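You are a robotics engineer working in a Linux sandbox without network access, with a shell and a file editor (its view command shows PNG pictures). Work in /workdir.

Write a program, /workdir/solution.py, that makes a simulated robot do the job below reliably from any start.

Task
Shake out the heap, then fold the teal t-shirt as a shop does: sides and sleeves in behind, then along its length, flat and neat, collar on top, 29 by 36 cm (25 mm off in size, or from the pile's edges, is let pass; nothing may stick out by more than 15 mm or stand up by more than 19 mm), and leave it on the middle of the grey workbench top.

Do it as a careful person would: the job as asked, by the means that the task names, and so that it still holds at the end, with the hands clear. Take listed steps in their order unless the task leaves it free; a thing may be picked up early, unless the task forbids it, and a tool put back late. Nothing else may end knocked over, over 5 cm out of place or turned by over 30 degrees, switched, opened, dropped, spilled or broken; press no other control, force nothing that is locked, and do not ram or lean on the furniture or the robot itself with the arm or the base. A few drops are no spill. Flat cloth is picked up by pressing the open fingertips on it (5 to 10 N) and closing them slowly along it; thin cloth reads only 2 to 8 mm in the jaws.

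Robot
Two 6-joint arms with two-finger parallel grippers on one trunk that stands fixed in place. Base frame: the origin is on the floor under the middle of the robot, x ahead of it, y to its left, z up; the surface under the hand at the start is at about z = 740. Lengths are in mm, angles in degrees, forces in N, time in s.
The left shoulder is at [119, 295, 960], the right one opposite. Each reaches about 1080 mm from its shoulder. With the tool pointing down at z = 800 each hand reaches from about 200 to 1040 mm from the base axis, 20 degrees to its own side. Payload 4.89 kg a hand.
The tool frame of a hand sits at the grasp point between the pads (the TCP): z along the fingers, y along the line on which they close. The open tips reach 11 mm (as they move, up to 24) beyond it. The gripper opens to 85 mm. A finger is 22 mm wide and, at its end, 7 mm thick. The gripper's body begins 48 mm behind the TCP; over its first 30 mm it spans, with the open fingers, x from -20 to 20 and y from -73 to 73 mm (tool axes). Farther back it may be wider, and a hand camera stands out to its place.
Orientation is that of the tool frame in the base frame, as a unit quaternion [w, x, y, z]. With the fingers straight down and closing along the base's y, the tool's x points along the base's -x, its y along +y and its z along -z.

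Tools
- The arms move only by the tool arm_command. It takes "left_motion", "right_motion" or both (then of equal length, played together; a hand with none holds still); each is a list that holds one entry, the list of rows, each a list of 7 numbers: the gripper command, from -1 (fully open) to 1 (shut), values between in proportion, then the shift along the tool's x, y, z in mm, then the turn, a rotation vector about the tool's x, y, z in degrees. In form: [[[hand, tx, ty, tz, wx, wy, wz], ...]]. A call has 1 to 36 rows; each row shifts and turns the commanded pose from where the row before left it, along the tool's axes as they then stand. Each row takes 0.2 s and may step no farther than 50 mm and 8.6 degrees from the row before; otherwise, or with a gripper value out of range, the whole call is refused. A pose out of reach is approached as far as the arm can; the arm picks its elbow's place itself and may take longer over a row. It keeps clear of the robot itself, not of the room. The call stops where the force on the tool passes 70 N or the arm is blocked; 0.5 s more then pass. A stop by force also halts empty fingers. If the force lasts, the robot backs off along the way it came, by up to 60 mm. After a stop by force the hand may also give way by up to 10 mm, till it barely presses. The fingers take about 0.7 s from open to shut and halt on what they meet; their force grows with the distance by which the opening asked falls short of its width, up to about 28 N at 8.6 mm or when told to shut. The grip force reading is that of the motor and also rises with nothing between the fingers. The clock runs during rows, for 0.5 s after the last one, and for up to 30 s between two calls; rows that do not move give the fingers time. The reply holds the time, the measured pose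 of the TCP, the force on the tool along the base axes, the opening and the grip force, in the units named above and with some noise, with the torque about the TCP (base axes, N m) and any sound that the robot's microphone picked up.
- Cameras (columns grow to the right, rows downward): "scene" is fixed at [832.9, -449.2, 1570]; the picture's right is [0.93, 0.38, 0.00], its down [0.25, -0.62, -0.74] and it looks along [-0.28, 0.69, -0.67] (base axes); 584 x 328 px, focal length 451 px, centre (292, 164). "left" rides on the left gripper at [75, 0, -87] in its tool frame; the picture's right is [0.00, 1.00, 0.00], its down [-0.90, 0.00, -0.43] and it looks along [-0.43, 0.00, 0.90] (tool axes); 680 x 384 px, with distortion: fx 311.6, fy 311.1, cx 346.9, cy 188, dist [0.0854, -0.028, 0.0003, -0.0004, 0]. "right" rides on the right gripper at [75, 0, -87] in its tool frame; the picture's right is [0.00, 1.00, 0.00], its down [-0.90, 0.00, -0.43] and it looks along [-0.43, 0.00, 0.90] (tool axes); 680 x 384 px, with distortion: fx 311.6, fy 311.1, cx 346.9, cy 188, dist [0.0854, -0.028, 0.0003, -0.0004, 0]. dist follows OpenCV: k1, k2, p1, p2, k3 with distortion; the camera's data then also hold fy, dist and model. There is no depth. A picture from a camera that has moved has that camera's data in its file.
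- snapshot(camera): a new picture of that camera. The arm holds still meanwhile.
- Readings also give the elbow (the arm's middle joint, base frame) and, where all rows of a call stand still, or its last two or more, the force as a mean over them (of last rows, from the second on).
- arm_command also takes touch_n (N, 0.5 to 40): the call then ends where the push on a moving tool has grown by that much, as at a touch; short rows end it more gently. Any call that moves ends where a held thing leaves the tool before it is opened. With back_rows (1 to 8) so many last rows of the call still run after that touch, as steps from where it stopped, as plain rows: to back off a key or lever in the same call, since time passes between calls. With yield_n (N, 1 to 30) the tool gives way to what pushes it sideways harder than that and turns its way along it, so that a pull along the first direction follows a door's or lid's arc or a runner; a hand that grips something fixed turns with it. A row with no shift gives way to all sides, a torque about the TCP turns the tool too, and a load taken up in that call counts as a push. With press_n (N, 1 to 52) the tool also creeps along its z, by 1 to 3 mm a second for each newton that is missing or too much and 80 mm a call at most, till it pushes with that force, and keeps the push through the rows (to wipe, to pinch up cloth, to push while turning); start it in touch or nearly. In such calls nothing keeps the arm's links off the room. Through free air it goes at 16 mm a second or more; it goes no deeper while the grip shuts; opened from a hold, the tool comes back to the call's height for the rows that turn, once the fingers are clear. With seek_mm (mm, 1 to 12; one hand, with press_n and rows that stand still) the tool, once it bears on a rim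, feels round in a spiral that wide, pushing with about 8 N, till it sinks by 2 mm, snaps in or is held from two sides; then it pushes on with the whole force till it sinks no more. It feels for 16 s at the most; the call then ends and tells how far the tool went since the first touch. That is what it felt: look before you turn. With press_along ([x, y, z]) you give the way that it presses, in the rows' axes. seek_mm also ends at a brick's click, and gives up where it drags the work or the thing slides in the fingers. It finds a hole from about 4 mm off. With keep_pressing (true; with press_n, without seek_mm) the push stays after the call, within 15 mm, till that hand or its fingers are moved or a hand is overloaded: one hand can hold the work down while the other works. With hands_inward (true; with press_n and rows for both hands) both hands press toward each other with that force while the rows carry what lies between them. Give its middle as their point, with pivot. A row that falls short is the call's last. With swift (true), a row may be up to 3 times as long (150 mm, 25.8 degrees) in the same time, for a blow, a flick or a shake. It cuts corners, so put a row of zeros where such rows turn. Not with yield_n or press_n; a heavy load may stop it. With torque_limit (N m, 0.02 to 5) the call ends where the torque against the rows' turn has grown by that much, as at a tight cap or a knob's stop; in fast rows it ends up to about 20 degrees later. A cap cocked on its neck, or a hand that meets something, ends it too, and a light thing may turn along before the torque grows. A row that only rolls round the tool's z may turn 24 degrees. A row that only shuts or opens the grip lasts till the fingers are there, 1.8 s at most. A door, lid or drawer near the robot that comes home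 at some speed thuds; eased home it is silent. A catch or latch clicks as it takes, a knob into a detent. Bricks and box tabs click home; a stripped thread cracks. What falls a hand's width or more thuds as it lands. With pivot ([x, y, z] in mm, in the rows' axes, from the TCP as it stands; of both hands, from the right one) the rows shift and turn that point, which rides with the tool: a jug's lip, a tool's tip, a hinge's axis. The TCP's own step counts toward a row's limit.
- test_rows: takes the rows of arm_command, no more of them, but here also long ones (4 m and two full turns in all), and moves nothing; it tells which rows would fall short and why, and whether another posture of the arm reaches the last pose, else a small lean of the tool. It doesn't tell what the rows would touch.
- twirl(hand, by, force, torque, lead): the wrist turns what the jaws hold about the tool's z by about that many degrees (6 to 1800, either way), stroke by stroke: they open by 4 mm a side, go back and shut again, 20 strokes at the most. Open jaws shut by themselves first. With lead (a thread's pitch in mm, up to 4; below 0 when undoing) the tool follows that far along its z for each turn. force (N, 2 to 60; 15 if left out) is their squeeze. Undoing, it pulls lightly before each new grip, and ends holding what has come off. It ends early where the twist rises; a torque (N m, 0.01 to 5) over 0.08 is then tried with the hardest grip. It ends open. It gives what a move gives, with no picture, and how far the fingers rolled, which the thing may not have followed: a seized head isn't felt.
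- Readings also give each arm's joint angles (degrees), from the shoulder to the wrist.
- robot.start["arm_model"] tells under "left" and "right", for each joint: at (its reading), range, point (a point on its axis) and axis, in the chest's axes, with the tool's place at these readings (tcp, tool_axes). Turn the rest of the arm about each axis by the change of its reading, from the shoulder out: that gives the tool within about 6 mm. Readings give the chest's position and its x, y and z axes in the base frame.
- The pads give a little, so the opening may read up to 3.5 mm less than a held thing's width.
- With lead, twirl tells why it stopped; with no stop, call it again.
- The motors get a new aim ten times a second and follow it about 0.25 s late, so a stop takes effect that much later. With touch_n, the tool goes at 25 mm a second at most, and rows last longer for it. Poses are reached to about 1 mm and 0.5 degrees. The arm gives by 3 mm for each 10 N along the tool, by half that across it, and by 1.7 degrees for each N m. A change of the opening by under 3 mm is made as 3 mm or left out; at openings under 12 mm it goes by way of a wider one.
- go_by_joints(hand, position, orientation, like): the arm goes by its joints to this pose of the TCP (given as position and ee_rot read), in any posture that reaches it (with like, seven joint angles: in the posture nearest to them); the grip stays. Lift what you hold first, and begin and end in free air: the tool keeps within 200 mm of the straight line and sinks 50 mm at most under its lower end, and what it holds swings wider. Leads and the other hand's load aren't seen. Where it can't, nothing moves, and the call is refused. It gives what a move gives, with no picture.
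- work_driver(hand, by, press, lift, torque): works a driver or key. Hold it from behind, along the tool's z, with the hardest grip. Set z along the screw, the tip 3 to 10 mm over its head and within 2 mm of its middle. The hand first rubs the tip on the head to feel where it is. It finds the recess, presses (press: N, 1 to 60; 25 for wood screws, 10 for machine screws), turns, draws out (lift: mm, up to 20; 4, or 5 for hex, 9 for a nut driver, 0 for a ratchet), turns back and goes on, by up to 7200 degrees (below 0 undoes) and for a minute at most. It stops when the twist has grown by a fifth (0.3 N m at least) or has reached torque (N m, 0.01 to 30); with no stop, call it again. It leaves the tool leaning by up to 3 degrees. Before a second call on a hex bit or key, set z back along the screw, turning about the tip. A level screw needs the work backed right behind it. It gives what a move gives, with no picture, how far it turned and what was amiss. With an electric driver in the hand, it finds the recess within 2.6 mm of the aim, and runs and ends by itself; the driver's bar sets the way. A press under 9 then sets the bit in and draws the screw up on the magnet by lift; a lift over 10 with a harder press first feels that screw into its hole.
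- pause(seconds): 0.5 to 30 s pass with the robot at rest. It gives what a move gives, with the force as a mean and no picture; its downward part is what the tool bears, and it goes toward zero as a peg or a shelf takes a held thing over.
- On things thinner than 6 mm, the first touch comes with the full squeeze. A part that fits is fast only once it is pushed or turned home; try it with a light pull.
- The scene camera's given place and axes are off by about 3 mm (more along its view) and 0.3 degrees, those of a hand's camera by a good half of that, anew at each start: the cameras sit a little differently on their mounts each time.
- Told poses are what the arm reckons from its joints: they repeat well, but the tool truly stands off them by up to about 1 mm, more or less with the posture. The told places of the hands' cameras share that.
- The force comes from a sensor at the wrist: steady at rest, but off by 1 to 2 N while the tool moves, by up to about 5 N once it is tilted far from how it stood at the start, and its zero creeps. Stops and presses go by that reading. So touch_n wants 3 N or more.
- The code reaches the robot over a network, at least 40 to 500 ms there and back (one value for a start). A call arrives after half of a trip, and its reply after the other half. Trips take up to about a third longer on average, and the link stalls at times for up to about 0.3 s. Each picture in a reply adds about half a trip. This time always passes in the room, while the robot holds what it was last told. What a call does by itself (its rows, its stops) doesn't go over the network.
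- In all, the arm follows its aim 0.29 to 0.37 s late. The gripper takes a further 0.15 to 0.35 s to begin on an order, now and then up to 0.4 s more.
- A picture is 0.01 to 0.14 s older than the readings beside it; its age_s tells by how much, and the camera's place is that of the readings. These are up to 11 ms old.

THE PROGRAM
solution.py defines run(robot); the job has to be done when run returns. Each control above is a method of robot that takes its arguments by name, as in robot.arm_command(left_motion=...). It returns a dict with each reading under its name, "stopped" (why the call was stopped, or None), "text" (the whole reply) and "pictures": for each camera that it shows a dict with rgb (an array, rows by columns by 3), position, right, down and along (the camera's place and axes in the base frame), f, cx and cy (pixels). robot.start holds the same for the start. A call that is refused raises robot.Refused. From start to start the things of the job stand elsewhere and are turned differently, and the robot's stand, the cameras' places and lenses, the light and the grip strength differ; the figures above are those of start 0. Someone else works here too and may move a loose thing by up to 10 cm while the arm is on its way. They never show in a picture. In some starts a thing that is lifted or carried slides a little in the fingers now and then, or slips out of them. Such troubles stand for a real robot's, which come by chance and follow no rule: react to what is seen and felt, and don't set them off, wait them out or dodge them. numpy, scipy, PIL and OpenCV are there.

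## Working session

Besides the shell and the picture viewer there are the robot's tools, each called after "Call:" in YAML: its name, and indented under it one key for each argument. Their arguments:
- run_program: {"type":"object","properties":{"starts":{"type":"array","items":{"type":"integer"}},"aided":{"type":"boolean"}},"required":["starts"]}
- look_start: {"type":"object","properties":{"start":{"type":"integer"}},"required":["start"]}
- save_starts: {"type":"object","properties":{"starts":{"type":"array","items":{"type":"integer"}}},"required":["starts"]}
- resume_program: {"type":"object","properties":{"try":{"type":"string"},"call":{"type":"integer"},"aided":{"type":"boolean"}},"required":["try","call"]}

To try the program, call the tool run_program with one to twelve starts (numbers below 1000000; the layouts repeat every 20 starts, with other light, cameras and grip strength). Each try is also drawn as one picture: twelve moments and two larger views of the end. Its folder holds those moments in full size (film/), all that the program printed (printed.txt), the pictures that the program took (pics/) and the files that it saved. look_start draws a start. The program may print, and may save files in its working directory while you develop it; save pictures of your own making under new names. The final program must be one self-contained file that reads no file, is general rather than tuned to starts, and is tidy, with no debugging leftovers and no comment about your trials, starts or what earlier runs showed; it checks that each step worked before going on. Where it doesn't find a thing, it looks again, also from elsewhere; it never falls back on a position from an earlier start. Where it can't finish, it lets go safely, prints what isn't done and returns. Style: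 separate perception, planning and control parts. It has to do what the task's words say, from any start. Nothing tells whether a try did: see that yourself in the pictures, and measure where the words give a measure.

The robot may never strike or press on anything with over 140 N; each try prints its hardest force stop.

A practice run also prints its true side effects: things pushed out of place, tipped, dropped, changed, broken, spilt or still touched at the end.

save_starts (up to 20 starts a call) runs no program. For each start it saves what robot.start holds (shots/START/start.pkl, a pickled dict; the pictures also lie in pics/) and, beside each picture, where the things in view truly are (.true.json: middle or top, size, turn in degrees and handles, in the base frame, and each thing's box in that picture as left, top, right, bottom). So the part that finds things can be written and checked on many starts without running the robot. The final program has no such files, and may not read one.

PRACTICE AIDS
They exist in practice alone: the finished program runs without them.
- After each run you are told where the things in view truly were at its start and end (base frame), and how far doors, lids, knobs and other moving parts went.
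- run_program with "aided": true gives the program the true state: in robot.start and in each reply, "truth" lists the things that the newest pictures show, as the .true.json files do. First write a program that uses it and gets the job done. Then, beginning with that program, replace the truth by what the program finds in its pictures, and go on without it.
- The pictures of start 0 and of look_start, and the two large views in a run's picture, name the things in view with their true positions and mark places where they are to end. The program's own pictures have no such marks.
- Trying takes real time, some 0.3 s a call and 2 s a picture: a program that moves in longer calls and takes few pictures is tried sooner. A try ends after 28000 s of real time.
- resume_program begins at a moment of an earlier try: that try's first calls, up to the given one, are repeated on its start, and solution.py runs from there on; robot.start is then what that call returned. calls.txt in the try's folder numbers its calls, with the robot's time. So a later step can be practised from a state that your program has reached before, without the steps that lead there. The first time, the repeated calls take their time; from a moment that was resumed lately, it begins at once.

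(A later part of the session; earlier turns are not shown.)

```bash
cd /workdir/dev; cat job.py
```

```text
from devlog import log
import os,re,pickle
START=int(re.findall(r'\d+',os.getcwd())[-1]) if 'start' in os.getcwd() else 0
VAR={20:dict(z=0,inset=123,fs=45),13:dict(z=1,inset=123,fs=30),14:dict(z=0,inset=105,fs=45),16:dict(z=1,inset=105,fs=80),7:dict(z=0,inset=123,fs=80),18:dict(z=0,inset=123,fs=30)}.get(START,dict(z=0,inset=123,fs=45))
class Mishap(Exception): pass
class Job:
    def __init__(s,robot):
        s.robot=robot; s.rig=Rig(robot); s.arms=s.rig.arms; s.npinch=START; s.tried=[]
    def poses(s): return {h:s.rig.pose(h) for h in HANDS}
    def travel(s,goal,opening=None):
        start=s.poses()
        return [{**{h:p if opening is None or h not in goal else [*p,opening] for h,p in stop.items()},'speed':140} for stop in route(s.arms,start,{**start,**goal})]
    def arrived(s,goal,within=15):
        short={h:round(norm(s.rig.pose(h)[:3]-p[:3])) for h,p in goal.items() if norm(s.rig.pose(h)[:3]-p[:3])>within}
        if short: raise Mishap('fell short %s'%short)
    def survey(s):
        rig=s.rig; balls=robot_balls(rig.arms,rig.readings)
        guess=(rig.pose('left')[:2]+rig.pose('right')[:2])/2+vec(150,0)
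        views=[]
        for cam,p in s.robot.start['pictures'].items():
            rig.gains[cam]=View(p,balls).grey_gains(guess,740); views.append(View(p,balls,rig.gains[cam]))
        c=GRID[PlanView(views,780).cloth()].mean(0)
        rig.move({**{h:camera_pose(rig.arms[h],vec(c[0]-110,c[1]+dy,1400),vec(c[0]+20,c[1]+dy,740),180) for h,dy in(('left',250),('right',-230))},'speed':130})
        views=[rig.view(cam) for cam in('left','right','scene')]
        plan=PlanView(views,740); s.bench=b=find_bench(plan,c); b.things=find_things(views,b)
        pickle.dump((b.near,b.far,b.right,b.left,b.top,b.things,rig.gains),open('bench.pkl','wb'))
        log('bench',np.round([b.near,b.far,b.right,b.left]),b.free_from())
        return Layout(PlanView(views,750),b)
    def look(s,height=5):
        rig,b=s.rig,s.bench; y=(b.free_from()+b.left)/2
        rig.move(*s.travel({h:camera_pose(rig.arms[h],vec(b.near+230,y+dy,1400),vec(b.near+340,y+dy,740),180) for h,dy in(('left',180),('right',-230))},PINCH_OPENING))
        l=Layout(PlanView([rig.view(cam) for cam in(*HANDS,'scene')],b.top+height),b)
        if l.score: log('LOOK share %.2f score %.0f rival %.0f angle %.0f print %.0f'%(l.share,l.score,l.rival,l.whole.angle,l.print_area),' '.join('%s %.1f/%.1f'%(k,l.matched[k,-1],l.matched[k,1]) for k in SEAMS))
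        return l
    def yaws(s): return {h:float(np.clip(s.rig.pose(h)[5],-70,100)) for h in HANDS}
    def holding(s,hands):
        lost=[h for h in hands if s.rig.width(h)<1.5]
        if lost: raise Mishap('slipped '+str(lost))
    def pinch(s,spots,opening=PINCH_OPENING,other={},skew=45,near_yaw=70,above=4):
        rig,b=s.rig,s.bench
        poses=pinch_poses(s.arms,b,spots,opening,near_yaw,skew)
        if poses is None: raise Mishap('unreachable pinch')
        s.npinch+=1; scheme=s.npinch%2
        log('pinch scheme',scheme,{h:p.round().tolist() for h,p in poses.items()})
        down={h:raised(p,above) for h,p in poses.items()}
        legs=s.travel({**{h:raised(p,70) for h,p in poses.items()},**other})
        for leg in legs: leg.update({h:[*leg[h],opening] for h in poses})
        rig.move(*legs,{**{h:raised(p,12) for h,p in down.items()},'speed':60},down)
        s.arrived(down)
        for _ in range(3):
            if all(rig.force(h)[2]>2.5 for h in poses): break
            rig.move({**{h:raised(rig.pose(h),-0.5) for h in poses},'rows':2},press_n=7)
        rise=tip_depth(0)-tip_depth(opening); P={h:rig.pose(h) for h in poses}
        settle={**{h:raised(P[h],-0.4) for h in P},'rows':2}
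        if scheme:
            rig.move(settle,{**{h:[*raised(P[h],rise),15] for h in P},'rows':4},press_n=7)
            rig.move({**{h:[*raised(rig.pose(h),2),SHUT] for h in P},'rows':3})
        else:
            rig.move(settle,{**{h:[*raised(P[h],rise),SHUT] for h in P},'rows':4},press_n=7)
            weak=[h for h in P if rig.readings[h+'_grasp_force']<12]
            if weak and s.npinch%4==0:
                log('regrip',weak)
                rig.move({**{h:[*raised(rig.pose(h),1),14] for h in weak},'rows':3},{**{h:[*raised(rig.pose(h),1.5),SHUT] for h in weak},'rows':3})
        s.holding(poses)
    def release(s,hands,opening=35):
        rig=s.rig; P={h:rig.pose(h) for h in hands}
        clear={h:air_pose(s.arms[h],p[:3]+vec(0,0,50)-70*tool_axes(p)[:,2],p[5],p[3:5]) for h,p in P.items()}
        rig.move({**{h:[*raised(p,3),opening] for h,p in P.items()},'rows':4},{**{h:raised(p,40) for h,p in P.items()},'rows':2},{**{h:p for h,p in clear.items() if p is not None},'rows':2})
    def line(s,x,z,ys,yaws,least=0):
        return air_poses(s.arms,{h:vec(x,ys[h],z) for h in HANDS},yaws,least)
    def lift(s,hands,h=60):
        return {**{k:raised(s.rig.pose(k),h) for k in hands},'speed':60}
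    def set_down(s):
        rig,b=s.rig,s.bench
        held=[h for h in HANDS if rig.jaws[h]<5 and rig.width(h)>1.5]
        up=air_poses(s.arms,{h:rig.pose(h)[:3]*(1,1,0)+vec(0,0,max(rig.pose(h)[2],b.top+(420 if held else 120))) for h in HANDS},{h:rig.pose(h)[5] for h in HANDS})
        rig.move({**{h:[*up[h],SHUT if h in held else PINCH_OPENING] for h in HANDS},'speed':90})
        if not held: return
        yaws=s.yaws(); middle=b.free_from()+300
        ys={'left':middle+200,'right':middle-200} if len(held)==2 else {'left':middle+50,'right':middle-450} if held==['left'] else {'left':middle+500,'right':middle}
        rig.move(*s.travel(s.line(480,1520,ys,yaws,25)),{**s.line(b.near+430,1450,ys,yaws,25),'speed':100},{**{h:p for h,p in s.line(b.near+400,1250,ys,yaws).items() if h in held},'speed':100},{**{h:p for h,p in s.line(b.near+130,b.top+60,ys,yaws).items() if h in held},'speed':100})
        s.release(held)
    def shake_out(s,spots):
        rig,b=s.rig,s.bench; R=s.arms['right']
        one=lambda p,yaw,least=0:air_poses(s.arms,{'left':p},{'left':yaw},least)['left']
        s.pinch(spots,other=air_poses(s.arms,{'right':vec(450,min(b.free_from()-250,spots['left'].point[1]-450),1150)},{'right':120}),above=6,skew=90)
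        T=vec(max(b.near+170,500),b.free_from()+190)
        here=rig.pose('left'); yaw=float(np.clip(here[5],-90,90))
        top=one(vec(*T,1640),yaw,40); mid=one(vec(*((T+here[:2])/2),1150),(yaw+here[5])/2,10)
        eye=camera_pose(R,vec(T[0]-80,T[1]-450,1180),vec(*T,1000),90)
        low=raised(top,-220)
        rig.move(s.lift(['left'],50),{'left':mid,'speed':120},{'left':top,'right':eye,'speed':130},*[{'left':p,'speed':140} for p in(low,top,low,top)],{'left':top,'rows':2})
        s.holding(['left'])
        z=lowest_height(rig.view('right'),top[:2]); hand=rig.pose('left')[:3]
        length=900 if z is not None and z<b.top+20 else float(np.clip(hand[2]-z if z is not None else 700,450,900)); log('hang length',length,'z',z)
        start=one(vec(*T,min(b.top+length,hand[2])),yaw,20)
        end=one(vec(T[0],T[1]+min(520,length),max(b.top+100,b.top+length-420)),yaw,10)
        eye=camera_pose(R,vec(T[0]-60,T[1]-120,b.top+400),vec(T[0],T[1]+20,b.top),90)
        rig.move({'left':start,'speed':100},{'left':end,'right':eye,'speed':80})
        s.holding(['left'])
        plan=PlanView([rig.view('right')],b.top+6)
        s.pinch({'right':tip_spot(plan.cloth()&b.area(),vec(0,-1))},above=5,skew=90)
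        s.spread(length-90)
    def stretch(s,x,z,middle,gap,yaws):
        """lift, bring the hands side by side, part them till the cloth is taut"""
        rig=s.rig; goal=s.line(x,z,{'left':middle+gap/2,'right':middle-gap/2},yaws,20)
        P=s.poses(); up={h:raised(p,70) for h,p in P.items()}
        swing=wrap(bearing(P['left'][:2]-P['right'][:2])-90); legs=[]
        if abs(swing)>40:
            half={h:(up[h]+goal[h])/2 for h in HANDS}; c=(half['left'][:3]+half['right'][:3])/2
            span=(norm(P['left'][:2]-P['right'][:2])+gap)/2
            legs=[{**air_poses(s.arms,{h:c+vec(*heading(90+swing/2),0)*span/2*s.arms[h].side for h in HANDS},{h:half[h][5] for h in HANDS},10),'speed':120}]
        rig.move({**up,'speed':60},*legs,{**goal,'speed':120})
        s.holding(HANDS); s.arrived(goal,40)
        for k in range(3):
            P=s.poses()
            if rig.move({**air_poses(s.arms,{h:p[:3]+vec(0,80*s.arms[h].side,0) for h,p in P.items()},yaws,20),'speed':5},touch_n=4.5): break
            if min(abs(rig.force(h)[1]) for h in HANDS)>2.5: break
        s.holding(HANDS)
        gap=rig.pose('left')[1]-rig.pose('right')[1]; log('taut',gap)
        return gap
    def lay_near(s,ys,yaws,depth,exact):
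        """shake, swing the cloth out and draw it down towards the robot"""
        rig,b=s.rig,s.bench; at=lambda x,z,least=0:s.line(x,z,ys,yaws,least)
        z=b.top+depth; hi,lo=at(480,z+250,30),at(480,z+100,30)
        out=at(b.near+205+depth,z+30,20)['right'][0]
        xe=max(b.near+60,440 if exact else 360)
        out=min(out,xe+depth+20); log('lay near from',out,'to',xe)
        rig.move(*[{**p,'speed':140} for p in(hi,lo,hi,lo,hi)],{**hi,'rows':1},{**at(out,z+170,30),'speed':145},{**at(out,z+20,20),'speed':145},{**at(out*0.55+xe*0.45,b.top+0.48*depth),'speed':145},{**at(xe+30,b.top+60),'speed':90},{**at(xe,b.top+36),'speed':30})
        s.holding(HANDS); s.release(HANDS)
    def spread(s,gap):
        rig,b=s.rig,s.bench; yaws=s.yaws(); middle=(b.free_from()+b.left)/2
        gap=s.stretch(480,1420,min(middle,330),gap,yaws)-10
        middle=min(middle,b.free_from()+100+gap/2)
        s.lay_near({'left':middle+gap/2,'right':middle-gap/2},yaws,540,False)
    def farthest(s,y,yaw,most=32):
        for x in range(1100,400,-5):
            if air_pose(s.arms['right'],vec(x,y,s.bench.top+35),yaw,most=most) is not None: return x
    def lay_away(s,ys,yaws,depth):
        rig,b=s.rig,s.bench; at=lambda x,z,least=0:s.line(x,z,ys,yaws,least)
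        xf=min(815+0.3*max(0,b.near-300),s.farthest(ys['right'],yaws['right'],20))
        xs=max(255,min(xf-depth-70,b.near-30),b.near-90); z0=b.top+depth+60
        hi,lo=at(max(xs,400),z0+130,10),at(max(xs,400),z0-10,10)
        z1=b.top+min(depth+25,xf-xs-20); log('lay away from',xs,'to',xf)
        rig.move(*[{**p,'speed':140} for p in(hi,lo,hi,lo)],{**at(xs,z0),'speed':50},{**at(xs,z1),'speed':80},{**at((xs+xf)/2,(z1+b.top+50)/2),'speed':100},{**at(xf-40,b.top+60),'speed':100},{**at(xf,b.top+36),'speed':25})
        s.holding(HANDS); s.release(HANDS)
    def lay_z(s,ys,yaws,depth):
        rig,b=s.rig,s.bench; at=lambda x,z,least=0:s.line(x,b.top+24+z,ys,yaws,least)
        xe=max(b.near+75,460); xs=max(400,xe-20)
        hi,lo=at(xs,depth+170,10),at(xs,depth+30,10); log('lay Z to',xe)
        rig.move(*[{**p,'speed':140} for p in(hi,lo,hi,lo)],{**lo,'rows':3},{**at(xs+30,depth),'speed':40},{**at(xe+424,230),'speed':60},{**at(xe+424,230),'rows':2})
        rig.view('scene')
        rig.move({**at(xe+295,250),'speed':45},{**at(xe+150,195),'speed':45},{**at(xe+50,90),'speed':45},{**at(xe+10,30),'speed':30},{**at(xe,14),'speed':30})
        s.holding(HANDS); s.release(HANDS)
    def relay(s,layout,hold,face_up):
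        rig,b=s.rig,s.bench
        beyond,depth,flap_near=overhangs(layout,hold)
        log('HOLD',hold.side,hold.on_line,{h:layout.whole.own(p.point).round().tolist() for h,p in hold.spots.items()},'face up',face_up,'over',round(beyond),round(depth),flap_near)
        s.pinch(hold.spots)
        gap=norm(hold.spots['left'].point-hold.spots['right'].point); yaws=s.yaws(); yr=b.free_from()+max(beyond,25)-(12 if hold.on_line else -15)
        gap=s.stretch(460,b.top+depth+100,yr+gap/2+15,gap+(0 if hold.on_line else -40),yaws)-(18 if hold.on_line else 10)
        ys={'right':yr,'left':yr+gap}
        if not hold.on_line: s.lay_near(ys,yaws,min(depth,560),False)
        elif flap_near!=face_up: s.lay_away(ys,yaws,depth)
        elif VAR['z'] and face_up: s.lay_z(ys,yaws,depth); return 'z'
        else: s.lay_near(ys,yaws,depth,True)
    def carry(s,tips,speeds):
        path=carry_poses(s.arms,s.poses(),tips)
        if path is None: raise Mishap('no carry')
        for p in path: log('   ',{h:q.round().tolist() for h,q in p.items()},round(clearance(s.arms,p)))
        return [{**p,'speed':v} for p,v in zip(path,speeds)]
    def tuck(s,layout,side,spots):
        rig,b=s.rig,s.bench; log('TUCK',side,{h:layout.whole.own(p.point).round().tolist() for h,p in spots.items()})
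        s.pinch(spots)
        inward=side*layout.whole.axes[0]; along=unit(spots['left'].point-spots['right'].point)
        steps=[(8,30,0),(40,90,8),(130,190,20),(215,240,20),(200,215,20),(110,110,20),(35,40,16),(19,14,12)]
        tips=[{h:vec(*(spots[h].point+inward*d+along*s.arms[h].side*e/2),b.top+z) for h in HANDS} for d,z,e in steps]
        legs=s.carry(tips,[40,45,45,45,30,45,45,20])
        rig.move(*legs[:4]); s.holding(HANDS); rig.view('scene')
        rig.move(*legs[4:]); s.holding(HANDS); s.release(HANDS)
    def fold_length(s,strip):
        rig,b=s.rig,s.bench; p=strip.place; v=strip.top-350
        own={side:vec(strip.side_at(side,v)-side*(145-VAR['inset']),v) for side in(-1,1)}
        sides=dict(zip(HANDS,sorted(own,key=lambda k:-p.at(*own[k])[0])))
        spots={h:Spot(p.at(*own[k]),p.angle) for h,k in sides.items()}
        log('LENGTH',VAR,{k:o.round().tolist() for k,o in own.items()})
        s.pinch(spots,opening=48,near_yaw=0,above=12)
        goal=vec(b.near+360,max(b.middle[1],b.free_from()+240))
        for back in range(0,200,15):
            u1,v1=p.own(goal+vec(-back,0)); v1-=172; va=v1+385
            steps=[(0,v+3,35),(0,v+(va-v)*0.1,100),(0.1,v+(va-v)*0.55,250),(0.6,va,352),(1,va,352),(1,va-60,310),(1,va-200,170),(1,va-325,60),(1,v1+20,30),(1,v1,24)]
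            tips=[{h:vec(*p.at(own[k][0]+k*min(z/20,5)+u1*share,w),b.top+z) for h,k in sides.items()} for share,w,z in steps]
            path=carry_poses(s.arms,s.poses(),tips)
            if path and max(norm(q[3:5]) for q in path[-1].values())<25: break
        f=VAR['fs']; legs=s.carry(tips,[35,45,45,45,30,f,f,f,30,20])
        rig.move(*legs[:5]); s.holding(HANDS); rig.view('scene'); rig.view('right')
        rig.move(*legs[5:]); s.holding(HANDS); rig.view('scene'); s.release(HANDS,30)
    def inspect(s,o):
        rig,b=s.rig,s.bench; c=o.middle
        rig.move(*s.travel({'left':camera_pose(s.arms['left'],vec(c[0]-150,c[1]+330,b.top+200),vec(*c,b.top),-65),'right':camera_pose(s.arms['right'],vec(c[0]-150,c[1]-330,b.top+220),vec(*c,b.top),65)},OPEN))
        rig.view('left'); rig.view('right')
    def measure(s,layout,angle,name):
        o=Oblong(layout.mask,angle); log(name,'width %.0f length %.0f out %.0f angle %.0f'%(o.width,o.length,o.sticks_out,o.place.angle),o.middle.round(),'sides',np.ptp(o.sides,axis=1),'print',layout.print_area); return o
    def run(s):
        layout=s.survey(); attempt=0; unseen=0; strip=None
        for rnd in range(8):
            spots=None; did=None
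            try:
                log('ROUND',rnd)
                if layout.share<0.03: return print('no cloth')
                side=folded_side(layout) if rnd else None
                second=side and second_side_spots(layout,side)
                hold=choose_side_hold(layout,s.arms,s.tried) if layout.known and rnd else None
                if second and is_new(second,s.tried) and pinch_poses(s.arms,s.bench,second):
                    spots=second; s.tuck(layout,side,second); did='z'
                elif hold:
                    face_up=layout.print_area>200; unseen=0 if face_up or not hold.on_line else unseen+1
                    spots=hold.spots; did=s.relay(layout,hold,face_up or unseen==2)
                else:
                    spots=choose_tips(layout,s.arms,s.tried) if layout.share>0.3 and rnd else None
                    if spots: log('TIPS'); s.pinch(spots,skew=90); s.spread(norm(spots['left'].point-spots['right'].point)-40)
                    else: attempt+=1; s.shake_out(choose_tip(layout,s.arms,attempt-1))
                s.tried=[]
            except Mishap as e:
                log('MISHAP',e); did=None
                if spots: s.tried.append(spots)
                s.set_down()
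            before=layout; layout=s.look(10 if did else 5)
            if did and layout.share>0.3:
                up=before.whole.up if side else vec(0,np.sign(before.whole.up@(hold.spots['left'].point-hold.spots['right'].point)))
                strip=s.measure(layout,bearing(up),'STRIP')
                if 240<strip.width<340 and strip.length>600: break
                strip=None
        if strip is None: return print('not ready')
        try: s.fold_length(strip)
        except Mishap as e: log('MISHAP',e); s.set_down()
        layout=s.look(18); s.inspect(s.measure(layout,strip.place.angle,'PILE'))
```

```bash
cd /workdir/dev; cat parts/a_geometry.py parts/b_view.py parts/c_bench.py parts/d_tips.py
```

```text
from collections import namedtuple
from itertools import islice, product

import cv2
import numpy as np
from scipy import ndimage, spatial
from scipy.spatial.transform import Rotation
from scipy.stats import theilslopes

HANDS = ("left", "right")
OPEN, SHUT = 85.0, 0.0
CAMERA_AT = np.array([75.0, 0.0, -87.0])
CAMERA_PITCH = 25.5


# =============================================================================
# Geometry and kinematics
# =============================================================================
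# A pose is [x, y, z, lean_x, lean_y, yaw]: the TCP, the horizontal way in which
# the fingers lean from straight down (its length is the angle) and the turn
# about the vertical. At yaw 0 the jaws close along y, camera towards the robot.

def vec(*values):
    return np.array(values, float)


def norm(v):
    return float(np.linalg.norm(v))


def unit(v):
    return np.asarray(v, float) / max(norm(v), 1e-9)


def heading(degrees):
    return vec(np.cos(np.radians(degrees)), np.sin(np.radians(degrees)))


def bearing(v):
    return float(np.degrees(np.arctan2(v[1], v[0])))


def wrap(angle, period=360.0):
    return (angle + period / 2) % period - period / 2


def left_of(v):
    return vec(-v[1], v[0])


def cross(a, b):
    return vec(a[1] * b[2] - a[2] * b[1], a[2] * b[0] - a[0] * b[2], a[0] * b[1] - a[1] * b[0])


def turn(rotvec_degrees):
    return cv2.Rodrigues(np.radians(np.asarray(rotvec_degrees, float)))[0]


def tool_axes(pose):
    return turn([pose[4], -pose[3], 0]) @ turn([0, 0, pose[5]]) @ np.diag([-1.0, 1.0, -1.0])


def lean_and_yaw(axes):
    z = axes[:, 2]
    lean = unit(z[:2]) * np.degrees(np.arccos(np.clip(-z[2], -1, 1)))
    upright = turn([lean[1], -lean[0], 0]).T @ axes
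    return lean, bearing(-upright[:2, 0])


def tip_depth(opening):
    """How far the fingertips reach beyond the TCP at this opening."""
    return float(np.sqrt(57.15 ** 2 - (opening / 2 - 5.4) ** 2) - 32.9)


class Arm:
    """The kinematics of one arm, from the robot's own model of it."""

    def __init__(self, hand, model, chest):
        self.side = 1.0 if hand == "left" else -1.0
        self.at = np.array(model["at"], float)
        self.points = np.array(model["point"], float) + chest
        self.axes = np.array(model["axis"], float)
        self.tcp = np.array(model["tcp"], float) + chest
        self.base = self.points[0]
        p, across = self.points, self.axes[1]
        self.upper, self.fore = norm(cross(p[3] - p[1], across)), norm(cross(p[4] - p[3], across))
        self.span = self.upper + self.fore
        self.offset = abs((p[5] - p[0]) @ across)
        self.wrist = abs((p[6] - p[5]) @ self.axes[5])
        self.tool = norm(self.tcp - p[5] - self.axes[5] * ((p[6] - p[5]) @ self.axes[5]))

    def azimuth(self, point):
        """The bearing of the arm's plane when its wrist stands over this point."""
        d = np.asarray(point[:2]) - self.base[:2]
        return bearing(d) + self.side * np.degrees(np.arcsin(min(1.0, self.offset / norm(d))))

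    def links(self, pose):
        """The two wrist centres and the roll joint's angle at this pose."""
        axes = tool_axes(pose)
        outer = pose[:3] - self.tool * axes[:, 2]
        azimuth = self.azimuth(outer)
        across = vec(*heading(azimuth + 90), 0)
        forward = unit(cross(axes[:, 2], across))
        inner = outer - self.wrist * forward + self.side * self.offset * across
        roll = np.degrees(np.arctan2(axes[:, 0] @ cross(axes[:, 2], forward), -axes[:, 0] @ forward))
        return inner, outer, roll + 360 * round((pose[5] - azimuth - roll) / 360), abs(axes[:, 2] @ across)

    def reaches(self, pose, spare=12.0):
        inner, outer, roll, skew = self.links(pose)
        return (215 < norm(inner - self.base) < self.span - spare and abs(roll) < 171 and skew < 0.93
                and norm((outer - self.base)[:2]) > 290)

    def chain(self, pose):
        """Points along the arm at this pose: shoulder, elbow (both sides), wrists, knuckle, TCP, camera."""
        inner, outer = self.links(pose)[:2]
        axes, across = tool_axes(pose), vec(*heading(self.azimuth(outer) + 90), 0)
        far = min(norm(inner - self.base), self.span - 1)
        ahead = unit(inner - self.base)
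        along = (far ** 2 + self.upper ** 2 - self.fore ** 2) / (2 * far)
        elbow = self.base + ahead * along + cross(ahead, across) * np.sqrt(max(self.upper ** 2 - along ** 2, 0))
        aside = -self.side * self.offset * across
        return np.array([self.base + aside, elbow + aside, elbow, inner, inner + aside, outer,
                         pose[:3] - 70 * axes[:, 2], pose[:3] + axes @ CAMERA_AT])

    def skeleton(self, angles):
        """Points along the arm, from its base to the TCP, at these joint angles."""
        points, axes = np.vstack([self.points, self.tcp]), self.axes.copy()
        for i, change in enumerate(np.array(angles) - self.at):
            rotation = turn(axes[i] * change)
            points[i + 1:] = (points[i + 1:] - points[i]) @ rotation.T + points[i]
            axes[i + 1:] = axes[i + 1:] @ rotation.T
        across = axes[1]
        elbow = points[3] + across * ((points[1] - points[3]) @ across)
        knuckle = points[5] + axes[5] * ((points[6] - points[5]) @ axes[5])
        return np.array([points[0], points[1], elbow, points[3], points[4], points[5], knuckle, points[7]])


# =============================================================================
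# Perception: pictures and the plan view made from them
# =============================================================================

CELL = 2.5
MAP_X, MAP_Y = np.arange(1450, 50, -CELL), np.arange(1150, -750, -CELL)
GRID = np.stack(np.meshgrid(MAP_X, MAP_Y, indexing="ij"), -1)


def to_cell(points):
    """Base (x, y) to the plan view's (column, row)."""
    return (vec(MAP_X[0], MAP_Y[0]) - np.asarray(points)[..., :2])[..., ::-1] / CELL


def to_base(cells):
    return vec(MAP_X[0], MAP_Y[0]) - np.asarray(cells, float)[..., ::-1] * CELL


def sample(image, points):
    cells = to_cell(np.reshape(points, (-1, 2)))
    values = ndimage.map_coordinates(np.asarray(image, np.float32), cells.T[::-1], order=1)
    return values.reshape(np.shape(points)[:-1])


def disc(radius):
    size = 2 * int(round(radius / CELL)) + 1
    return cv2.getStructuringElement(cv2.MORPH_ELLIPSE, (size, size))


def morph(mask, operation, radius):
    return cv2.morphologyEx(mask.astype(np.uint8), operation, disc(radius)) > 0


def largest_blob(mask):
    count, labels, stats, _ = cv2.connectedComponentsWithStats(mask.astype(np.uint8))
    return labels == 1 + np.argmax(stats[1:, cv2.CC_STAT_AREA]) if count > 1 else mask > 0


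def filled(polygon):
    mask = np.zeros(GRID.shape[:2], np.uint8)
    cv2.fillPoly(mask, [np.round(to_cell(polygon) * 8).astype(np.int32)], 1, shift=3)
    return mask > 0


class View:
    """One picture with its camera, and which of its pixels the robot hides."""

    def __init__(self, picture, balls, gains=(1.0, 1.0, 1.0)):
        self.rgb = np.asarray(picture["rgb"], np.float32) * np.float32(gains)
        self.eye = np.array(picture["position"], float)
        self.axes = np.array([picture["right"], picture["down"], picture["along"]], float)
        self.focal = vec(picture["f"], picture.get("fy", picture["f"]))
        self.centre = vec(picture["cx"], picture["cy"])
        self.dist = np.array(picture.get("dist", np.zeros(5)), float)
        self.on_hand = "dist" in picture
        self.free = self._free_pixels(balls)

    def project(self, points):
        d = (np.asarray(points, np.float32) - self.eye.astype(np.float32)) @ self.axes.T.astype(np.float32)
        x, y = d[..., 0] / np.maximum(d[..., 2], 1), d[..., 1] / np.maximum(d[..., 2], 1)
        k1, k2, p1, p2, k3 = self.dist.tolist()
        r2 = np.minimum(x * x + y * y, 2.0)
        gain = 1 + r2 * (k1 + r2 * (k2 + r2 * k3))
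        u = x * gain + 2 * p1 * x * y + p2 * (r2 + 2 * x * x)
        v = y * gain + 2 * p2 * x * y + p1 * (r2 + 2 * y * y)
        pixels = np.stack([u, v], -1) * self.focal + self.centre
        return np.where(((d[..., 2] > 1) & (r2 < 2.0))[..., None], pixels, -99).astype(np.float32)

    def rays(self, pixels):
        flat = ((np.asarray(pixels, float) - self.centre) / self.focal).reshape(-1, 1, 2)
        flat = cv2.undistortPoints(flat, np.eye(3), self.dist)[:, 0]
        rays = np.column_stack([flat, np.ones(len(flat))]) @ self.axes
        return rays / np.linalg.norm(rays, axis=1, keepdims=True)

    def _free_pixels(self, balls):
        height, width = self.rgb.shape[:2]
        pixels = np.stack(np.meshgrid(np.arange(1.5, width, 4), np.arange(1.5, height, 4)), -1)
        towards = balls[:, :3] - self.eye
        distance = np.linalg.norm(towards, axis=1)
        apart = distance > balls[:, 3] + 15
        cosine = self.rays(pixels) @ (towards / distance[:, None])[apart].T
        hidden = (cosine > np.sqrt(1 - (balls[apart, 3] / distance[apart]) ** 2)).any(1)
        free = (~hidden).reshape(pixels.shape[:2]).astype(np.float32)
        return cv2.resize(free, (width, height)) > 0.9

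    def grey_gains(self, centre, height):
        """The colour gains that make the bench top round this place look grey."""
        spots = GRID[::4, ::4][np.linalg.norm(GRID[::4, ::4] - centre, axis=-1) < 400]
        pixels = np.round(self.project(np.column_stack([spots, np.full(len(spots), height)]))).astype(int)
        pixels = pixels[((pixels >= 0) & (pixels < self.free.shape[::-1])).all(1)]
        pixels = pixels[self.free[pixels[:, 1], pixels[:, 0]]]
        colours = self.rgb[pixels[:, 1], pixels[:, 0]] + 1 if len(pixels) > 100 else self.rgb[self.free] + 1
        return np.median(colours[:, 1:2] / colours, axis=0)

    def tealness(self):
        """Per pixel: about 0 on anything grey, about 1 on the shirt."""
        smooth = cv2.GaussianBlur(self.rgb, (0, 0), 0.7) + 4
        cool = np.minimum(smooth[..., 1], smooth[..., 2] + 10)
        tint = 1 - smooth[..., 0] / cool
        teal = tint[self.free & (cool > 50) & (tint > 0.28)]
        return tint / (np.median(teal) if len(teal) > 300 else 0.42)

    def plan(self, height):
        """Where each cell of the plan view at this height lies in the picture, and its weight."""
        points = np.dstack([GRID, np.full(GRID.shape[:2], height)]).astype(np.float32)
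        pixels = self.project(points)
        border = cv2.distanceTransform(np.pad(self.free[1:-1, 1:-1], 1).astype(np.uint8), cv2.DIST_L2, 3)
        fade = cv2.remap(np.minimum(border / 12, 1), pixels, None, cv2.INTER_LINEAR)
        distance = np.linalg.norm(points - self.eye.astype(np.float32), axis=-1)
        sharpness = (self.focal[0] / distance) ** 2 * ((self.eye[2] - height) / distance) ** 3
        return pixels, (fade * sharpness * (1.0 if self.on_hand else 0.1)).astype(np.float32)


def robot_balls(arms, readings):
    """Spheres (x, y, z, radius) that together cover both arms and grippers."""
    balls = []
    for hand, arm in arms.items():
        chain = arm.skeleton(readings[hand + "_joint angles"])
        for a, b, radius in zip(chain[:-2], chain[1:-1], (85, 75, 80, 62, 65, 65)):
            balls += [[*(a + (b - a) * t), radius] for t in np.linspace(0, 1, int(norm(b - a) / 40) + 2)]
        w, x, y, z = readings[hand + "_ee_rot"]
        axes, jaw = Rotation.from_quat([x, y, z, w]).as_matrix(), readings[hand + "_width"] / 2
        tip = tip_depth(2 * jaw)
        parts = [(0, 0, -190, 50), (0, 0, -150, 50), (0, 0, -110, 48), (75, 0, -95, 38), (40, 0, -120, 30)]
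        for side in (-1, 1):
            parts += [(x, side * (jaw + 4), tip - back, 7.5) for x in (-7, 7) for back in (4, 12, 20, 28, 36)]
            parts += [(0, side * (jaw + out), tip - back, radius) for out, back, radius in
                      ((8, 22, 11), (12, 36, 14), (14, 50, 19), (28, 52, 17), (0, 60, 22), (30, 70, 22))]
        balls += [[*(readings[hand + "_position"] + axes @ part[:3]), part[3]] for part in np.array(parts)]
    return np.array(balls)


class PlanView:
    """Several views merged into one map of the bench top, seen from straight above."""

    def __init__(self, views, height):
        self.views, self.height = views, height
        self.layers = [view.plan(height) for view in views]
        self.weight = sum(weight for _, weight in self.layers)
        self.seen = self.weight > 1e-4
        self.teal = self.merge([np.clip(view.tealness(), -0.3, 1.3) for view in views])

    def merge(self, images):
        """The weighted mean of these images, one for each of the first views."""
        total, weights = 0, 1e-9
        for image, (pixels, weight) in zip(images, self.layers):
            flat = cv2.remap(np.asarray(image, np.float32), pixels, None, cv2.INTER_LINEAR)
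            total, weights = total + flat.T * weight.T, weights + weight.T
        return (total / weights).T

    def cloth(self):
        mask = morph(self.teal > 0.5, cv2.MORPH_OPEN, 3)
        return ndimage.binary_fill_holes(largest_blob(morph(mask, cv2.MORPH_CLOSE, 3)))


# =============================================================================
# Perception: the bench and what else stands on it
# =============================================================================

class Bench:
    """The bench top: its edges in the base frame, its height, and the part that is free."""

    def __init__(self, near, far, right, left, top):
        self.near, self.far, self.right, self.left, self.top = near, far, right, left, top
        self.middle = vec(near + far, right + left) / 2
        self.things = np.zeros((0, 2))

    def area(self, margin=0.0):
        return ((GRID[..., 0] > self.near + margin) & (GRID[..., 0] < self.far - margin)
                & (GRID[..., 1] > self.right + margin) & (GRID[..., 1] < self.left - margin))

    def free_from(self, low=-np.inf, high=np.inf):
        """The y at which the free part of the top begins, for x between these bounds."""
        blocking = self.things[(self.things[:, 0] > low) & (self.things[:, 0] < high)]
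        return max(self.right, blocking[:, 1].max(initial=-np.inf))


def colour_steps(plan, axis):
    """How sharply the colour changes along one axis of the plan view; nan where nothing is seen."""
    total, weights = 0, 0
    for view, (pixels, weight) in zip(plan.views, plan.layers):
        flat = cv2.GaussianBlur(cv2.remap(np.log(view.rgb + 8), pixels, None, cv2.INTER_LINEAR), (0, 0), 1.2)
        change = np.roll(flat, 3, axis) - np.roll(flat, -3, axis)
        shade = change.mean(-1, keepdims=True)
        usable = morph(weight > 1e-4, cv2.MORPH_ERODE, 15) * (1.0 if view.on_hand else 0.3)
        total = total + usable * (0.5 * np.abs(shade[..., 0]) + 2 * np.linalg.norm(change - shade, axis=-1))
        weights = weights + usable
    return np.where(weights > 0, total / np.maximum(weights, 1e-6), np.nan)


def find_bench(plan, inside):
    """The bench round this point of it, by the first long straight edge to each side; None if one is unseen."""
    def edge(steps, places, across, band, start, way):
        lines = steps[:, (across > band[0]) & (across < band[1])]
        enough = np.isfinite(lines).sum(1) > 40
        strength = np.zeros(len(places))
        strength[enough] = np.nanpercentile(lines[enough], 35, axis=1)
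        order = np.argsort(way * places)
        order = order[way * (places[order] - start) > 200]
        hits = np.flatnonzero(strength[order] > 0.13)
        if not len(hits):
            return None
        close = order[hits[0]:hits[0] + 8]
        return float(np.average(places[close], weights=np.maximum(strength[close] - strength[close].max() / 2, 0)))

    along_x, along_y = colour_steps(plan, 0), colour_steps(plan, 1).T
    band = (inside[1] - 250, inside[1] + 500)
    near, far = (edge(along_x, MAP_X, MAP_Y, band, inside[0], way) for way in (-1, 1))
    if near is None or far is None:
        return None
    right, left = (edge(along_y, MAP_Y, MAP_X, (near + 20, far - 20), inside[1], way) for way in (-1, 1))
    return None if right is None or left is None else Bench(near, far, right, left, plan.height)


def find_things(views, bench):
    """Outline points of whatever else stands on the bench, to the right of the shirt."""
    plan = PlanView([view for view in views if view.on_hand], bench.top + 35)
    steps = np.fmax(colour_steps(plan, 0), colour_steps(plan, 1))
    shirt = morph(plan.teal > 0.25, cv2.MORPH_DILATE, 40)
    edges = (np.nan_to_num(steps) > 0.11) & bench.area(45) & ~shirt & (GRID[..., 1] < bench.middle[1] - 100)
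    count, labels, stats, _ = cv2.connectedComponentsWithStats(edges.astype(np.uint8))
    long = [i for i in range(1, count) if max(stats[i, 2:4]) * CELL > 110]
    return GRID[np.isin(labels, long)][::5]


# =============================================================================
# Perception: the ends of the cloth
# =============================================================================

def tip_towards(mask, direction, inset=24.0):
    """A place to pinch just inside the cloth's farthest point that way, and the bearing into the cloth there."""
    points = GRID[morph(mask, cv2.MORPH_OPEN, 5)]
    reach = points @ direction
    tip = points[reach > reach.max() - 3]
    tip = tip[np.argmin(np.linalg.norm(tip - tip.mean(0), axis=1))]
    inwards = unit(points[np.linalg.norm(points - tip, axis=1) < 60].mean(0) - tip)
    return tip + inwards * inset, bearing(inwards)


def lowest_height(view, line):
    """The height of the lowest cloth that hangs on the vertical line through this point; None if none shows."""
    mask = largest_blob(morph((view.tealness() > 0.55) & view.free, cv2.MORPH_OPEN, 5))
    rows, columns = np.nonzero(mask[::2, ::2])
    if len(rows) < 40:
        return None
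    rays = view.rays(np.column_stack([columns, rows]) * 2.0)
    across = line - view.eye[:2]
    return float(np.min(view.eye[2] + rays[:, 2] * (across @ across) / np.maximum(rays[:, :2] @ across, 1e-6)))
```

```bash
cd /workdir/dev; cat parts/e_shirt.py parts/f_strip.py parts/k_poses.py
```

```text
# =============================================================================
# Perception: the shirt's outline
# =============================================================================
# The shirt's own frame has u across it from the middle and v up from the hem.

HALF_WIDTH, LENGTH, SHIRT_AREA = 240.0, 680.0, 350000.0
HEM_CORNER, ARMPIT, CUFF_LOW, CUFF_TIP = vec(HALF_WIDTH, 0), vec(HALF_WIDTH, 401), vec(287, 388), vec(369, 516)
NECK_SIDE, COLLAR_TIP, NAPE = vec(90, 668), vec(77, LENGTH), vec(0, 656)
SEAMS = {"hem": (vec(0, 0), HEM_CORNER), "side": (HEM_CORNER, ARMPIT), "cuff": (ARMPIT, CUFF_LOW, CUFF_TIP),
         "shoulder": (CUFF_TIP, vec(202, 618), NECK_SIDE), "neck": (NECK_SIDE, COLLAR_TIP, vec(45, 661), NAPE)}
HALF_OUTLINE = np.vstack([corner for corners in SEAMS.values() for corner in corners]).astype(np.float32)


def shoulder_height(u):
    line = np.array(SEAMS["shoulder"][::-1])
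    return float(np.interp(abs(u), line[:, 0], line[:, 1]))


class Pattern:
    """Points along the flat shirt's outline between two heights, with their outward normals, part and side."""

    def __init__(self, low, high, step=8.0):
        rows = [((a + (b - a) * t) * (side, 1), -left_of(unit(b - a)) * (side, 1), (name, side))
                for name, corners in SEAMS.items() for a, b in zip(corners[:-1], corners[1:])
                for t in np.arange(0.5, max(1, round(norm(b - a) / step))) / max(1, round(norm(b - a) / step))
                for side in (-1, 1)]
        points, normals, self.parts = zip(*[row for row in rows if low <= row[0][1] <= high])
        self.points, self.normals, self.low, self.high = np.array(points), np.array(normals), low, high
        self.tree = spatial.cKDTree(np.hstack([self.points, 22 * self.normals]))


WHOLE, TOP, BOTTOM = Pattern(-np.inf, np.inf), Pattern(360, np.inf), Pattern(-np.inf, 220)


class Outline:
    """Evenly spaced points along a blob's edge, with their outward normals."""

    def __init__(self, mask, step=8.0):
        contour = max(cv2.findContours(mask.astype(np.uint8), cv2.RETR_EXTERNAL, cv2.CHAIN_APPROX_NONE)[0], key=len)
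        points = ndimage.gaussian_filter1d(to_base(contour[:, 0]), 1.5, axis=0, mode="wrap")
        run = np.concatenate([[0], np.cumsum(np.linalg.norm(np.diff(points, axis=0), axis=1))])
        points = np.column_stack([np.interp(np.arange(0, run[-1], step), run, points[:, k]) for k in (0, 1)])
        tangents = np.roll(points, -1, 0) - np.roll(points, 1, 0)
        normals = tangents[:, ::-1] * (1, -1) / np.maximum(np.linalg.norm(tangents, axis=1, keepdims=True), 1e-6)
        self.normals = normals * np.sign(np.sum(normals * (points - points.mean(0))))
        self.points = points + self.normals * CELL / 2

    def keep(self, chosen):
        self.points, self.normals = self.points[chosen], self.normals[chosen]


class Placement:
    """A pattern laid over the plan view: the middle of its hem, and the bearing from there to the collar."""

    def __init__(self, origin, angle, pattern=WHOLE):
        self.origin, self.angle, self.pattern = np.array(origin, float), angle, pattern
        self.up = heading(angle)
        self.axes = np.array([-left_of(self.up), self.up])

    def at(self, u, v):
        return self.origin + vec(u, v) @ self.axes

    def own(self, points):
        return (np.asarray(points) - self.origin) @ self.axes.T

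    def misfit(self, outline):
        """For each outline point: how far it is off the pattern, how far outwards, and the pattern's normal there."""
        own = self.own(outline.points)
        distance, index = self.pattern.tree.query(np.hstack([own, 22 * outline.normals @ self.axes.T]))
        normals = self.pattern.normals[index]
        return distance, np.sum((own - self.pattern.points[index]) * normals, 1), normals @ self.axes

    def refined(self, outline, widths=(25, 18, 12, 9, 9)):
        placement = self
        for width in widths:
            distance, off, normal = placement.misfit(outline)
            weight = np.exp(-(distance / width) ** 2 / 4)
            pivot = np.average(outline.points, axis=0, weights=weight + 1e-9)
            lever = outline.points - pivot
            slopes = np.column_stack([normal, (lever[:, 0] * normal[:, 1] - lever[:, 1] * normal[:, 0]) / 300])
            slopes = slopes * weight[:, None]
            step = np.linalg.solve(slopes.T @ slopes + 0.3 * np.eye(3), slopes.T @ (off * weight))
            shift = step[:2] + left_of(placement.origin - pivot) * step[2] / 300
            placement = Placement(placement.origin + shift, placement.angle + np.degrees(step[2] / 300), self.pattern)
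        return placement

    def score(self, outline):
        """The length of outline that lies on the pattern, less what sticks out of it."""
        depth = np.array([cv2.pointPolygonTest(HALF_OUTLINE, (abs(u) + 1e-3, v), True)
                          for u, v in self.own(outline.points).tolist() if self.pattern.low < v < self.pattern.high])
        on = np.exp(-(self.misfit(outline)[0] / 11) ** 2 / 2)
        return 8.0 * float(on.sum() - np.clip(-depth / 40 - 0.4, 0, 1.5).sum())

    def matched(self, outline, within=14.0):
        """The share of each part and side of the pattern that the outline follows."""
        tree = spatial.cKDTree(np.hstack([self.own(outline.points), 12 * outline.normals @ self.axes.T]))
        near = tree.query(np.hstack([self.pattern.points, 12 * self.pattern.normals]))[0] < within
        return {part: float(np.mean(near[[p == part for p in self.pattern.parts]])) for part in set(self.pattern.parts)}

    def end(self, outline, pattern, shifts):
        """The best placement of one end of the shirt alone; pleats may have drawn it in from this one."""
        tries = [Placement(self.origin + shift * self.up, self.angle, pattern).refined(outline) for shift in shifts]
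        return max(tries, key=lambda placement: placement.score(outline))


def place_pattern(outline):
    """The ways in which the flat shirt can lie under this outline, as (score, placement), best first."""
    guesses, size, step, middle = [], 240, 10.0, outline.points.mean(0)
    for angle in range(0, 360, 5):
        axes = Placement((0, 0), angle).axes
        i, j = np.nonzero(outline.normals @ (WHOLE.normals @ axes).T > 0.96)
        cells = np.clip((outline.points[i] - WHOLE.points[j] @ axes - middle) / step + size / 2, 0, size - 1)
        votes = np.zeros((size, size), np.float32)
        np.add.at(votes, tuple(cells.astype(int).T), 1)
        votes = cv2.GaussianBlur(votes, (0, 0), 1.0)
        for _ in range(2):
            peak = np.unravel_index(np.argmax(votes), votes.shape)
            guesses.append((float(votes[peak]), (vec(*peak) + 0.5 - size / 2) * step + middle, angle))
            cv2.circle(votes, (int(peak[1]), int(peak[0])), 6, 0, -1)
    placements = [Placement(origin, angle).refined(outline)
                  for _, origin, angle in sorted(guesses, key=lambda guess: -guess[0])[:36]]
    return sorted(((placement.score(outline), placement) for placement in placements), key=lambda entry: -entry[0])


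def find_print(plan, mask):
    """The cells in which the white chest print shows."""
    light = plan.merge([view.rgb[..., 0] for view in plan.views if view.on_hand])
    inner = morph(mask, cv2.MORPH_ERODE, 12)
    usual = np.median(light[inner]) if inner.any() else np.inf
    return GRID[inner & (light > 2.0 * usual) & (plan.teal < 0.6)]


class Layout:
    """How the shirt lies on the bench, as one look shows it."""

    def __init__(self, plan, bench):
        self.bench = bench
        self.mask = plan.cloth() & bench.area()
        self.share = self.mask.sum() * CELL ** 2 / SHIRT_AREA
        self.known, self.score = False, 0.0
        if self.share < 0.03:
            return
        self.outline = Outline(self.mask)
        self.outline.keep((sample(bench.area(8), self.outline.points) > 0.5)
                          & (sample(plan.seen, self.outline.points + 8 * self.outline.normals) > 0.9))
        self.print = find_print(plan, self.mask)
        self.print_area = len(self.print) * CELL ** 2
        found = sorted(((score + self._print_agrees(placement), placement)
                        for score, placement in place_pattern(self.outline)), key=lambda entry: -entry[0])
        self.score, self.whole = found[0]
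        self.rival = max([0] + [score for score, other in found if abs(wrap(other.angle - self.whole.angle)) > 30])
        self.known = self.score > 560 and self.score - self.rival > 180
        self.top = self.whole.end(self.outline, TOP, range(0, -121, -30))
        self.bottom = self.whole.end(self.outline, BOTTOM, range(0, 121, 30))
        self.matched = {**self.top.matched(self.outline), **self.bottom.matched(self.outline)}

    def _print_agrees(self, placement):
        if self.print_area < 200:
            return 0.0
        u, v = placement.own(self.print).T
        return 300.0 * float(np.mean((np.abs(u) < 120) & (v > 370) & (v < 560)))

    def edge_along(self, start, direction, reach=45.0):
        """How far from the start the cloth ends that way, if it does so within reach."""
        steps = np.arange(-reach, reach, 1.0)
        inside = sample(self.mask, start + steps[:, None] * direction) > 0.5
        return float(steps[inside].max()) + 0.5 if inside[0] and not inside[-1] else None

    def side_edge(self, side, about, heights=range(30, 620, 45)):
        """The cloth's edge on one side, near this distance from the middle, as rows of (v, distance)."""
        offs = [(v, self.edge_along(self.whole.at(side * about, v), side * self.whole.axes[0], 60)) for v in heights]
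        return np.array([(v, about + off) for v, off in offs if off is not None]).reshape(-1, 2)

    def side_is_flat(self, side):
        """Whether the body lies flat and square on this side, from the hem to the shoulder."""
        pleated = norm(self.top.at(side * 150, 330) - self.bottom.at(side * 150, 330)) > 35
        return bool(not pleated and self.matched["side", side] > 0.6 and self.matched["hem", side] > 0.7
                    and self.matched["shoulder", side] > 0.35)


class Oblong:
    """The folded shirt measured as an oblong whose length runs near a given bearing."""

    def __init__(self, mask, angle):
        u, v = np.arange(-330, 331, 2.0), np.arange(-480, 481, 2.0)
        grid = np.stack(np.meshgrid(u, v), -1)
        self.place = Placement(GRID[mask].mean(0), angle)
        for _ in range(3):
            inside = sample(mask, self.place.origin + grid @ self.place.axes) > 0.5
            rows = np.flatnonzero(inside.sum(1) > 0.6 * inside.sum(1).max())[8:-8]
            low = u[inside[rows].argmax(1)] - 1
            high = u[len(u) - 1 - inside[rows, ::-1].argmax(1)] + 1
            slope, middle = theilslopes((low + high)[::4] / 2, v[rows][::4])[:2]
            measured, self.place = self.place, Placement(self.place.at(middle, 0),
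                                                         self.place.angle - np.degrees(np.arctan(slope)))
        self.place, self.heights, self.sides = measured, v[rows], np.array([low, high])
        columns = np.flatnonzero(np.abs(u) < 110)
        self.bottom = float(np.median(v[inside[:, columns].argmax(0)])) - 1
        self.top = float(np.percentile(v[len(v) - 1 - inside[::-1, columns].argmax(0)], 93)) + 1
        self.width, self.length = float(np.median(high - low)), self.top - self.bottom
        own = self.place.own(GRID[mask])
        self.sticks_out = float(max(np.abs(own[:, 0]).max() - self.width / 2, self.bottom - own[:, 1].min(),
                                    own[:, 1].max() - self.top))
        self.middle = self.place.at(0, (self.top + self.bottom) / 2)

    def side_at(self, side, v):
        return float(np.median(self.sides[int(side > 0), np.abs(self.heights - v) < 40]))


# =============================================================================
# Planning: poses that the arms can reach
# =============================================================================

class OutOfReach(Exception):
    pass


def raised(pose, height):
    return pose + vec(0, 0, height, 0, 0, 0)


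def air_pose(arm, point, yaw, lean=(0.0, 0.0), most=110):
    """A pose at this point that leans as asked, or outwards or inwards from that as the reach demands."""
    outwards = unit(np.asarray(point[:2]) - arm.base[:2])
    for extra in [*range(0, most + 1, 4), *range(-4, -61, -4)]:
        pose = vec(*point, *(outwards * extra + lean), yaw)
        if arm.reaches(pose, 16):
            return pose
    return None


def air_poses(arms, points, yaws, least=0.0):
    """Poses for the hands at these points, all drawn towards the robot by the same step until they are in reach."""
    shift = vec(0, 0, 0)
    for _ in range(80):
        poses = {hand: air_pose(arms[hand], point + shift, yaws[hand], least * unit((point - arms[hand].base)[:2]))
                 for hand, point in points.items()}
        stuck = [hand for hand, pose in poses.items() if pose is None]
        if not stuck:
            return poses
        arm = arms[stuck[0]]
        home = arm.base + vec(450, -arm.side * 100, 200) - points[stuck[0]] - shift
        shift += 10 * unit(home * (1, 1 if len(points) == 1 else 0.2, 1))
    raise OutOfReach("no pose within reach")


def arm_balls(arm, pose):
    chain, share = arm.chain(pose), np.linspace(0, 1, 8)[:, None]
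    return np.vstack([np.column_stack([a + (b - a) * share, np.full(8, radius)])
                      for a, b, radius in zip(chain[:-1], chain[1:], (105, 105, 52, 45, 45, 48, 35))])


def gap_between(left, right):
    return float(np.min(spatial.distance.cdist(left[:, :3], right[:, :3]) - left[:, 3:] - right[:, 3]))


def clearance(arms, poses):
    """The smallest gap between the two arms at these poses."""
    return gap_between(*(arm_balls(arms[hand], poses[hand]) for hand in HANDS))


def route(arms, start, goal):
    """Waypoints from these poses to those on which the arms keep apart: together, in turn, or by a step back."""
    def least_gap(stops):
        legs = zip([start, *stops], stops)
        return min(clearance(arms, {hand: a[hand] + (b[hand] - a[hand]) * t for hand in HANDS})
                   for a, b in legs for t in (0.15, 0.3, 0.45, 0.6, 0.8))

    options = [[goal], [{**start, "right": goal["right"]}, goal], [{**start, "left": goal["left"]}, goal]]
    aside = air_pose(arms["right"], start["right"][:3] + vec(-30, -260, 70), start["right"][5])
    if aside is not None:
        options.append([{**start, "right": aside}, {**goal, "right": aside}, goal])
    return max(options, key=lambda stops: min(least_gap(stops), 40))


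def carry_poses(arms, start, tips):
    """Poses that take the shut fingertips of both hands through these points, leaning as little as reach and room
    allow; None if there are none."""
    leans = [vec(0, 0)] + [heading(way) * angle for way in range(0, 360, 45) for angle in (10, 20, 30, 42, 55, 70)]
    best = [(0.0, [start])]
    for points in tips:
        choices = []
        for hand in HANDS:
            room = points[hand][2] - min(step[hand][2] for step in tips)
            poses = [tip_pose(points[hand], lean, start[hand][5], SHUT) for lean in leans if norm(lean) < 43 + room / 3]
            choices.append([(pose, arm_balls(arms[hand], pose)) for pose in poses if arms[hand].reaches(pose, 16)])
        pairs = sorted(((norm(left[3:5]) + norm(right[3:5]) + 4 * max(0.0, 35 - gap_between(left_balls, right_balls)),
                         {"left": left, "right": right})
                        for left, left_balls in choices[0] for right, right_balls in choices[1]), key=lambda p: p[0])
        if not pairs:
            return None
        best = [min(((total + cost + sum(norm((poses[hand] - path[-1][hand])[3:5]) ** 2 for hand in HANDS) / 30,
                      path + [poses]) for total, path in best), key=lambda entry: entry[0])
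                for cost, poses in pairs[:40]]
    return min(best, key=lambda entry: entry[0])[1][1:]


def camera_pose(arm, eye, target, yaw):
    """A pose from which the hand's camera looks at the target, from the eye or as near as the arm gets."""
    eye = np.array(eye, float)
    for _ in range(60):
        along = unit(target - eye)
        for twist in (0, -15, 15, -30, 30):
            top = vec(*-heading(yaw + twist), 0)
            top = unit(top - along * (top @ along))
            axes = np.column_stack([top, np.cross(along, top), along]) @ turn([0, CAMERA_PITCH, 0])
            lean, spin = lean_and_yaw(axes)
            pose = vec(*(eye - axes @ CAMERA_AT), *lean, yaw + wrap(spin - yaw))
            if arm.reaches(pose):
                return pose
        eye += 15 * unit(arm.base + vec(400, -arm.side * 150, 300) - eye)
    raise OutOfReach("no view within reach")


def tip_pose(point, lean, yaw, opening):
    """The pose that puts the lowest part of the fingertips at this point."""
    pose = vec(*point, *lean, yaw)
    axes = tool_axes(pose)
    pose[:3] -= axes[:, 2] * tip_depth(opening)
    pose[2] += 11 * abs(axes[2, 0])
    return pose


def pinch_choices(arm, point, closing, opening, near_yaw, most_skew):
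    """Yields (cost, pose) with both fingertips on the point: upright and closing along this bearing come first."""
    options = [(abs(skew) + abs(lean) + abs(yaw - near_yaw) / 10, lean, yaw)
               for skew in range(-most_skew, most_skew + 1, 15) for lean in (-45, -36, -28, -20, -10, 0, 10, 20, 28, 35)
               for yaw in wrap(closing - 90 + skew, 180) + vec(-180, 0, 180) if abs(yaw - arm.azimuth(point)) < 190]
    for cost, lean, yaw in sorted(options) if norm(point[:2] - arm.base[:2]) < 1060 else []:
        pose = tip_pose(point, heading(yaw) * lean, yaw, opening)
        if arm.reaches(pose) and arm.reaches(raised(pose, 70)):
            yield cost, pose
```

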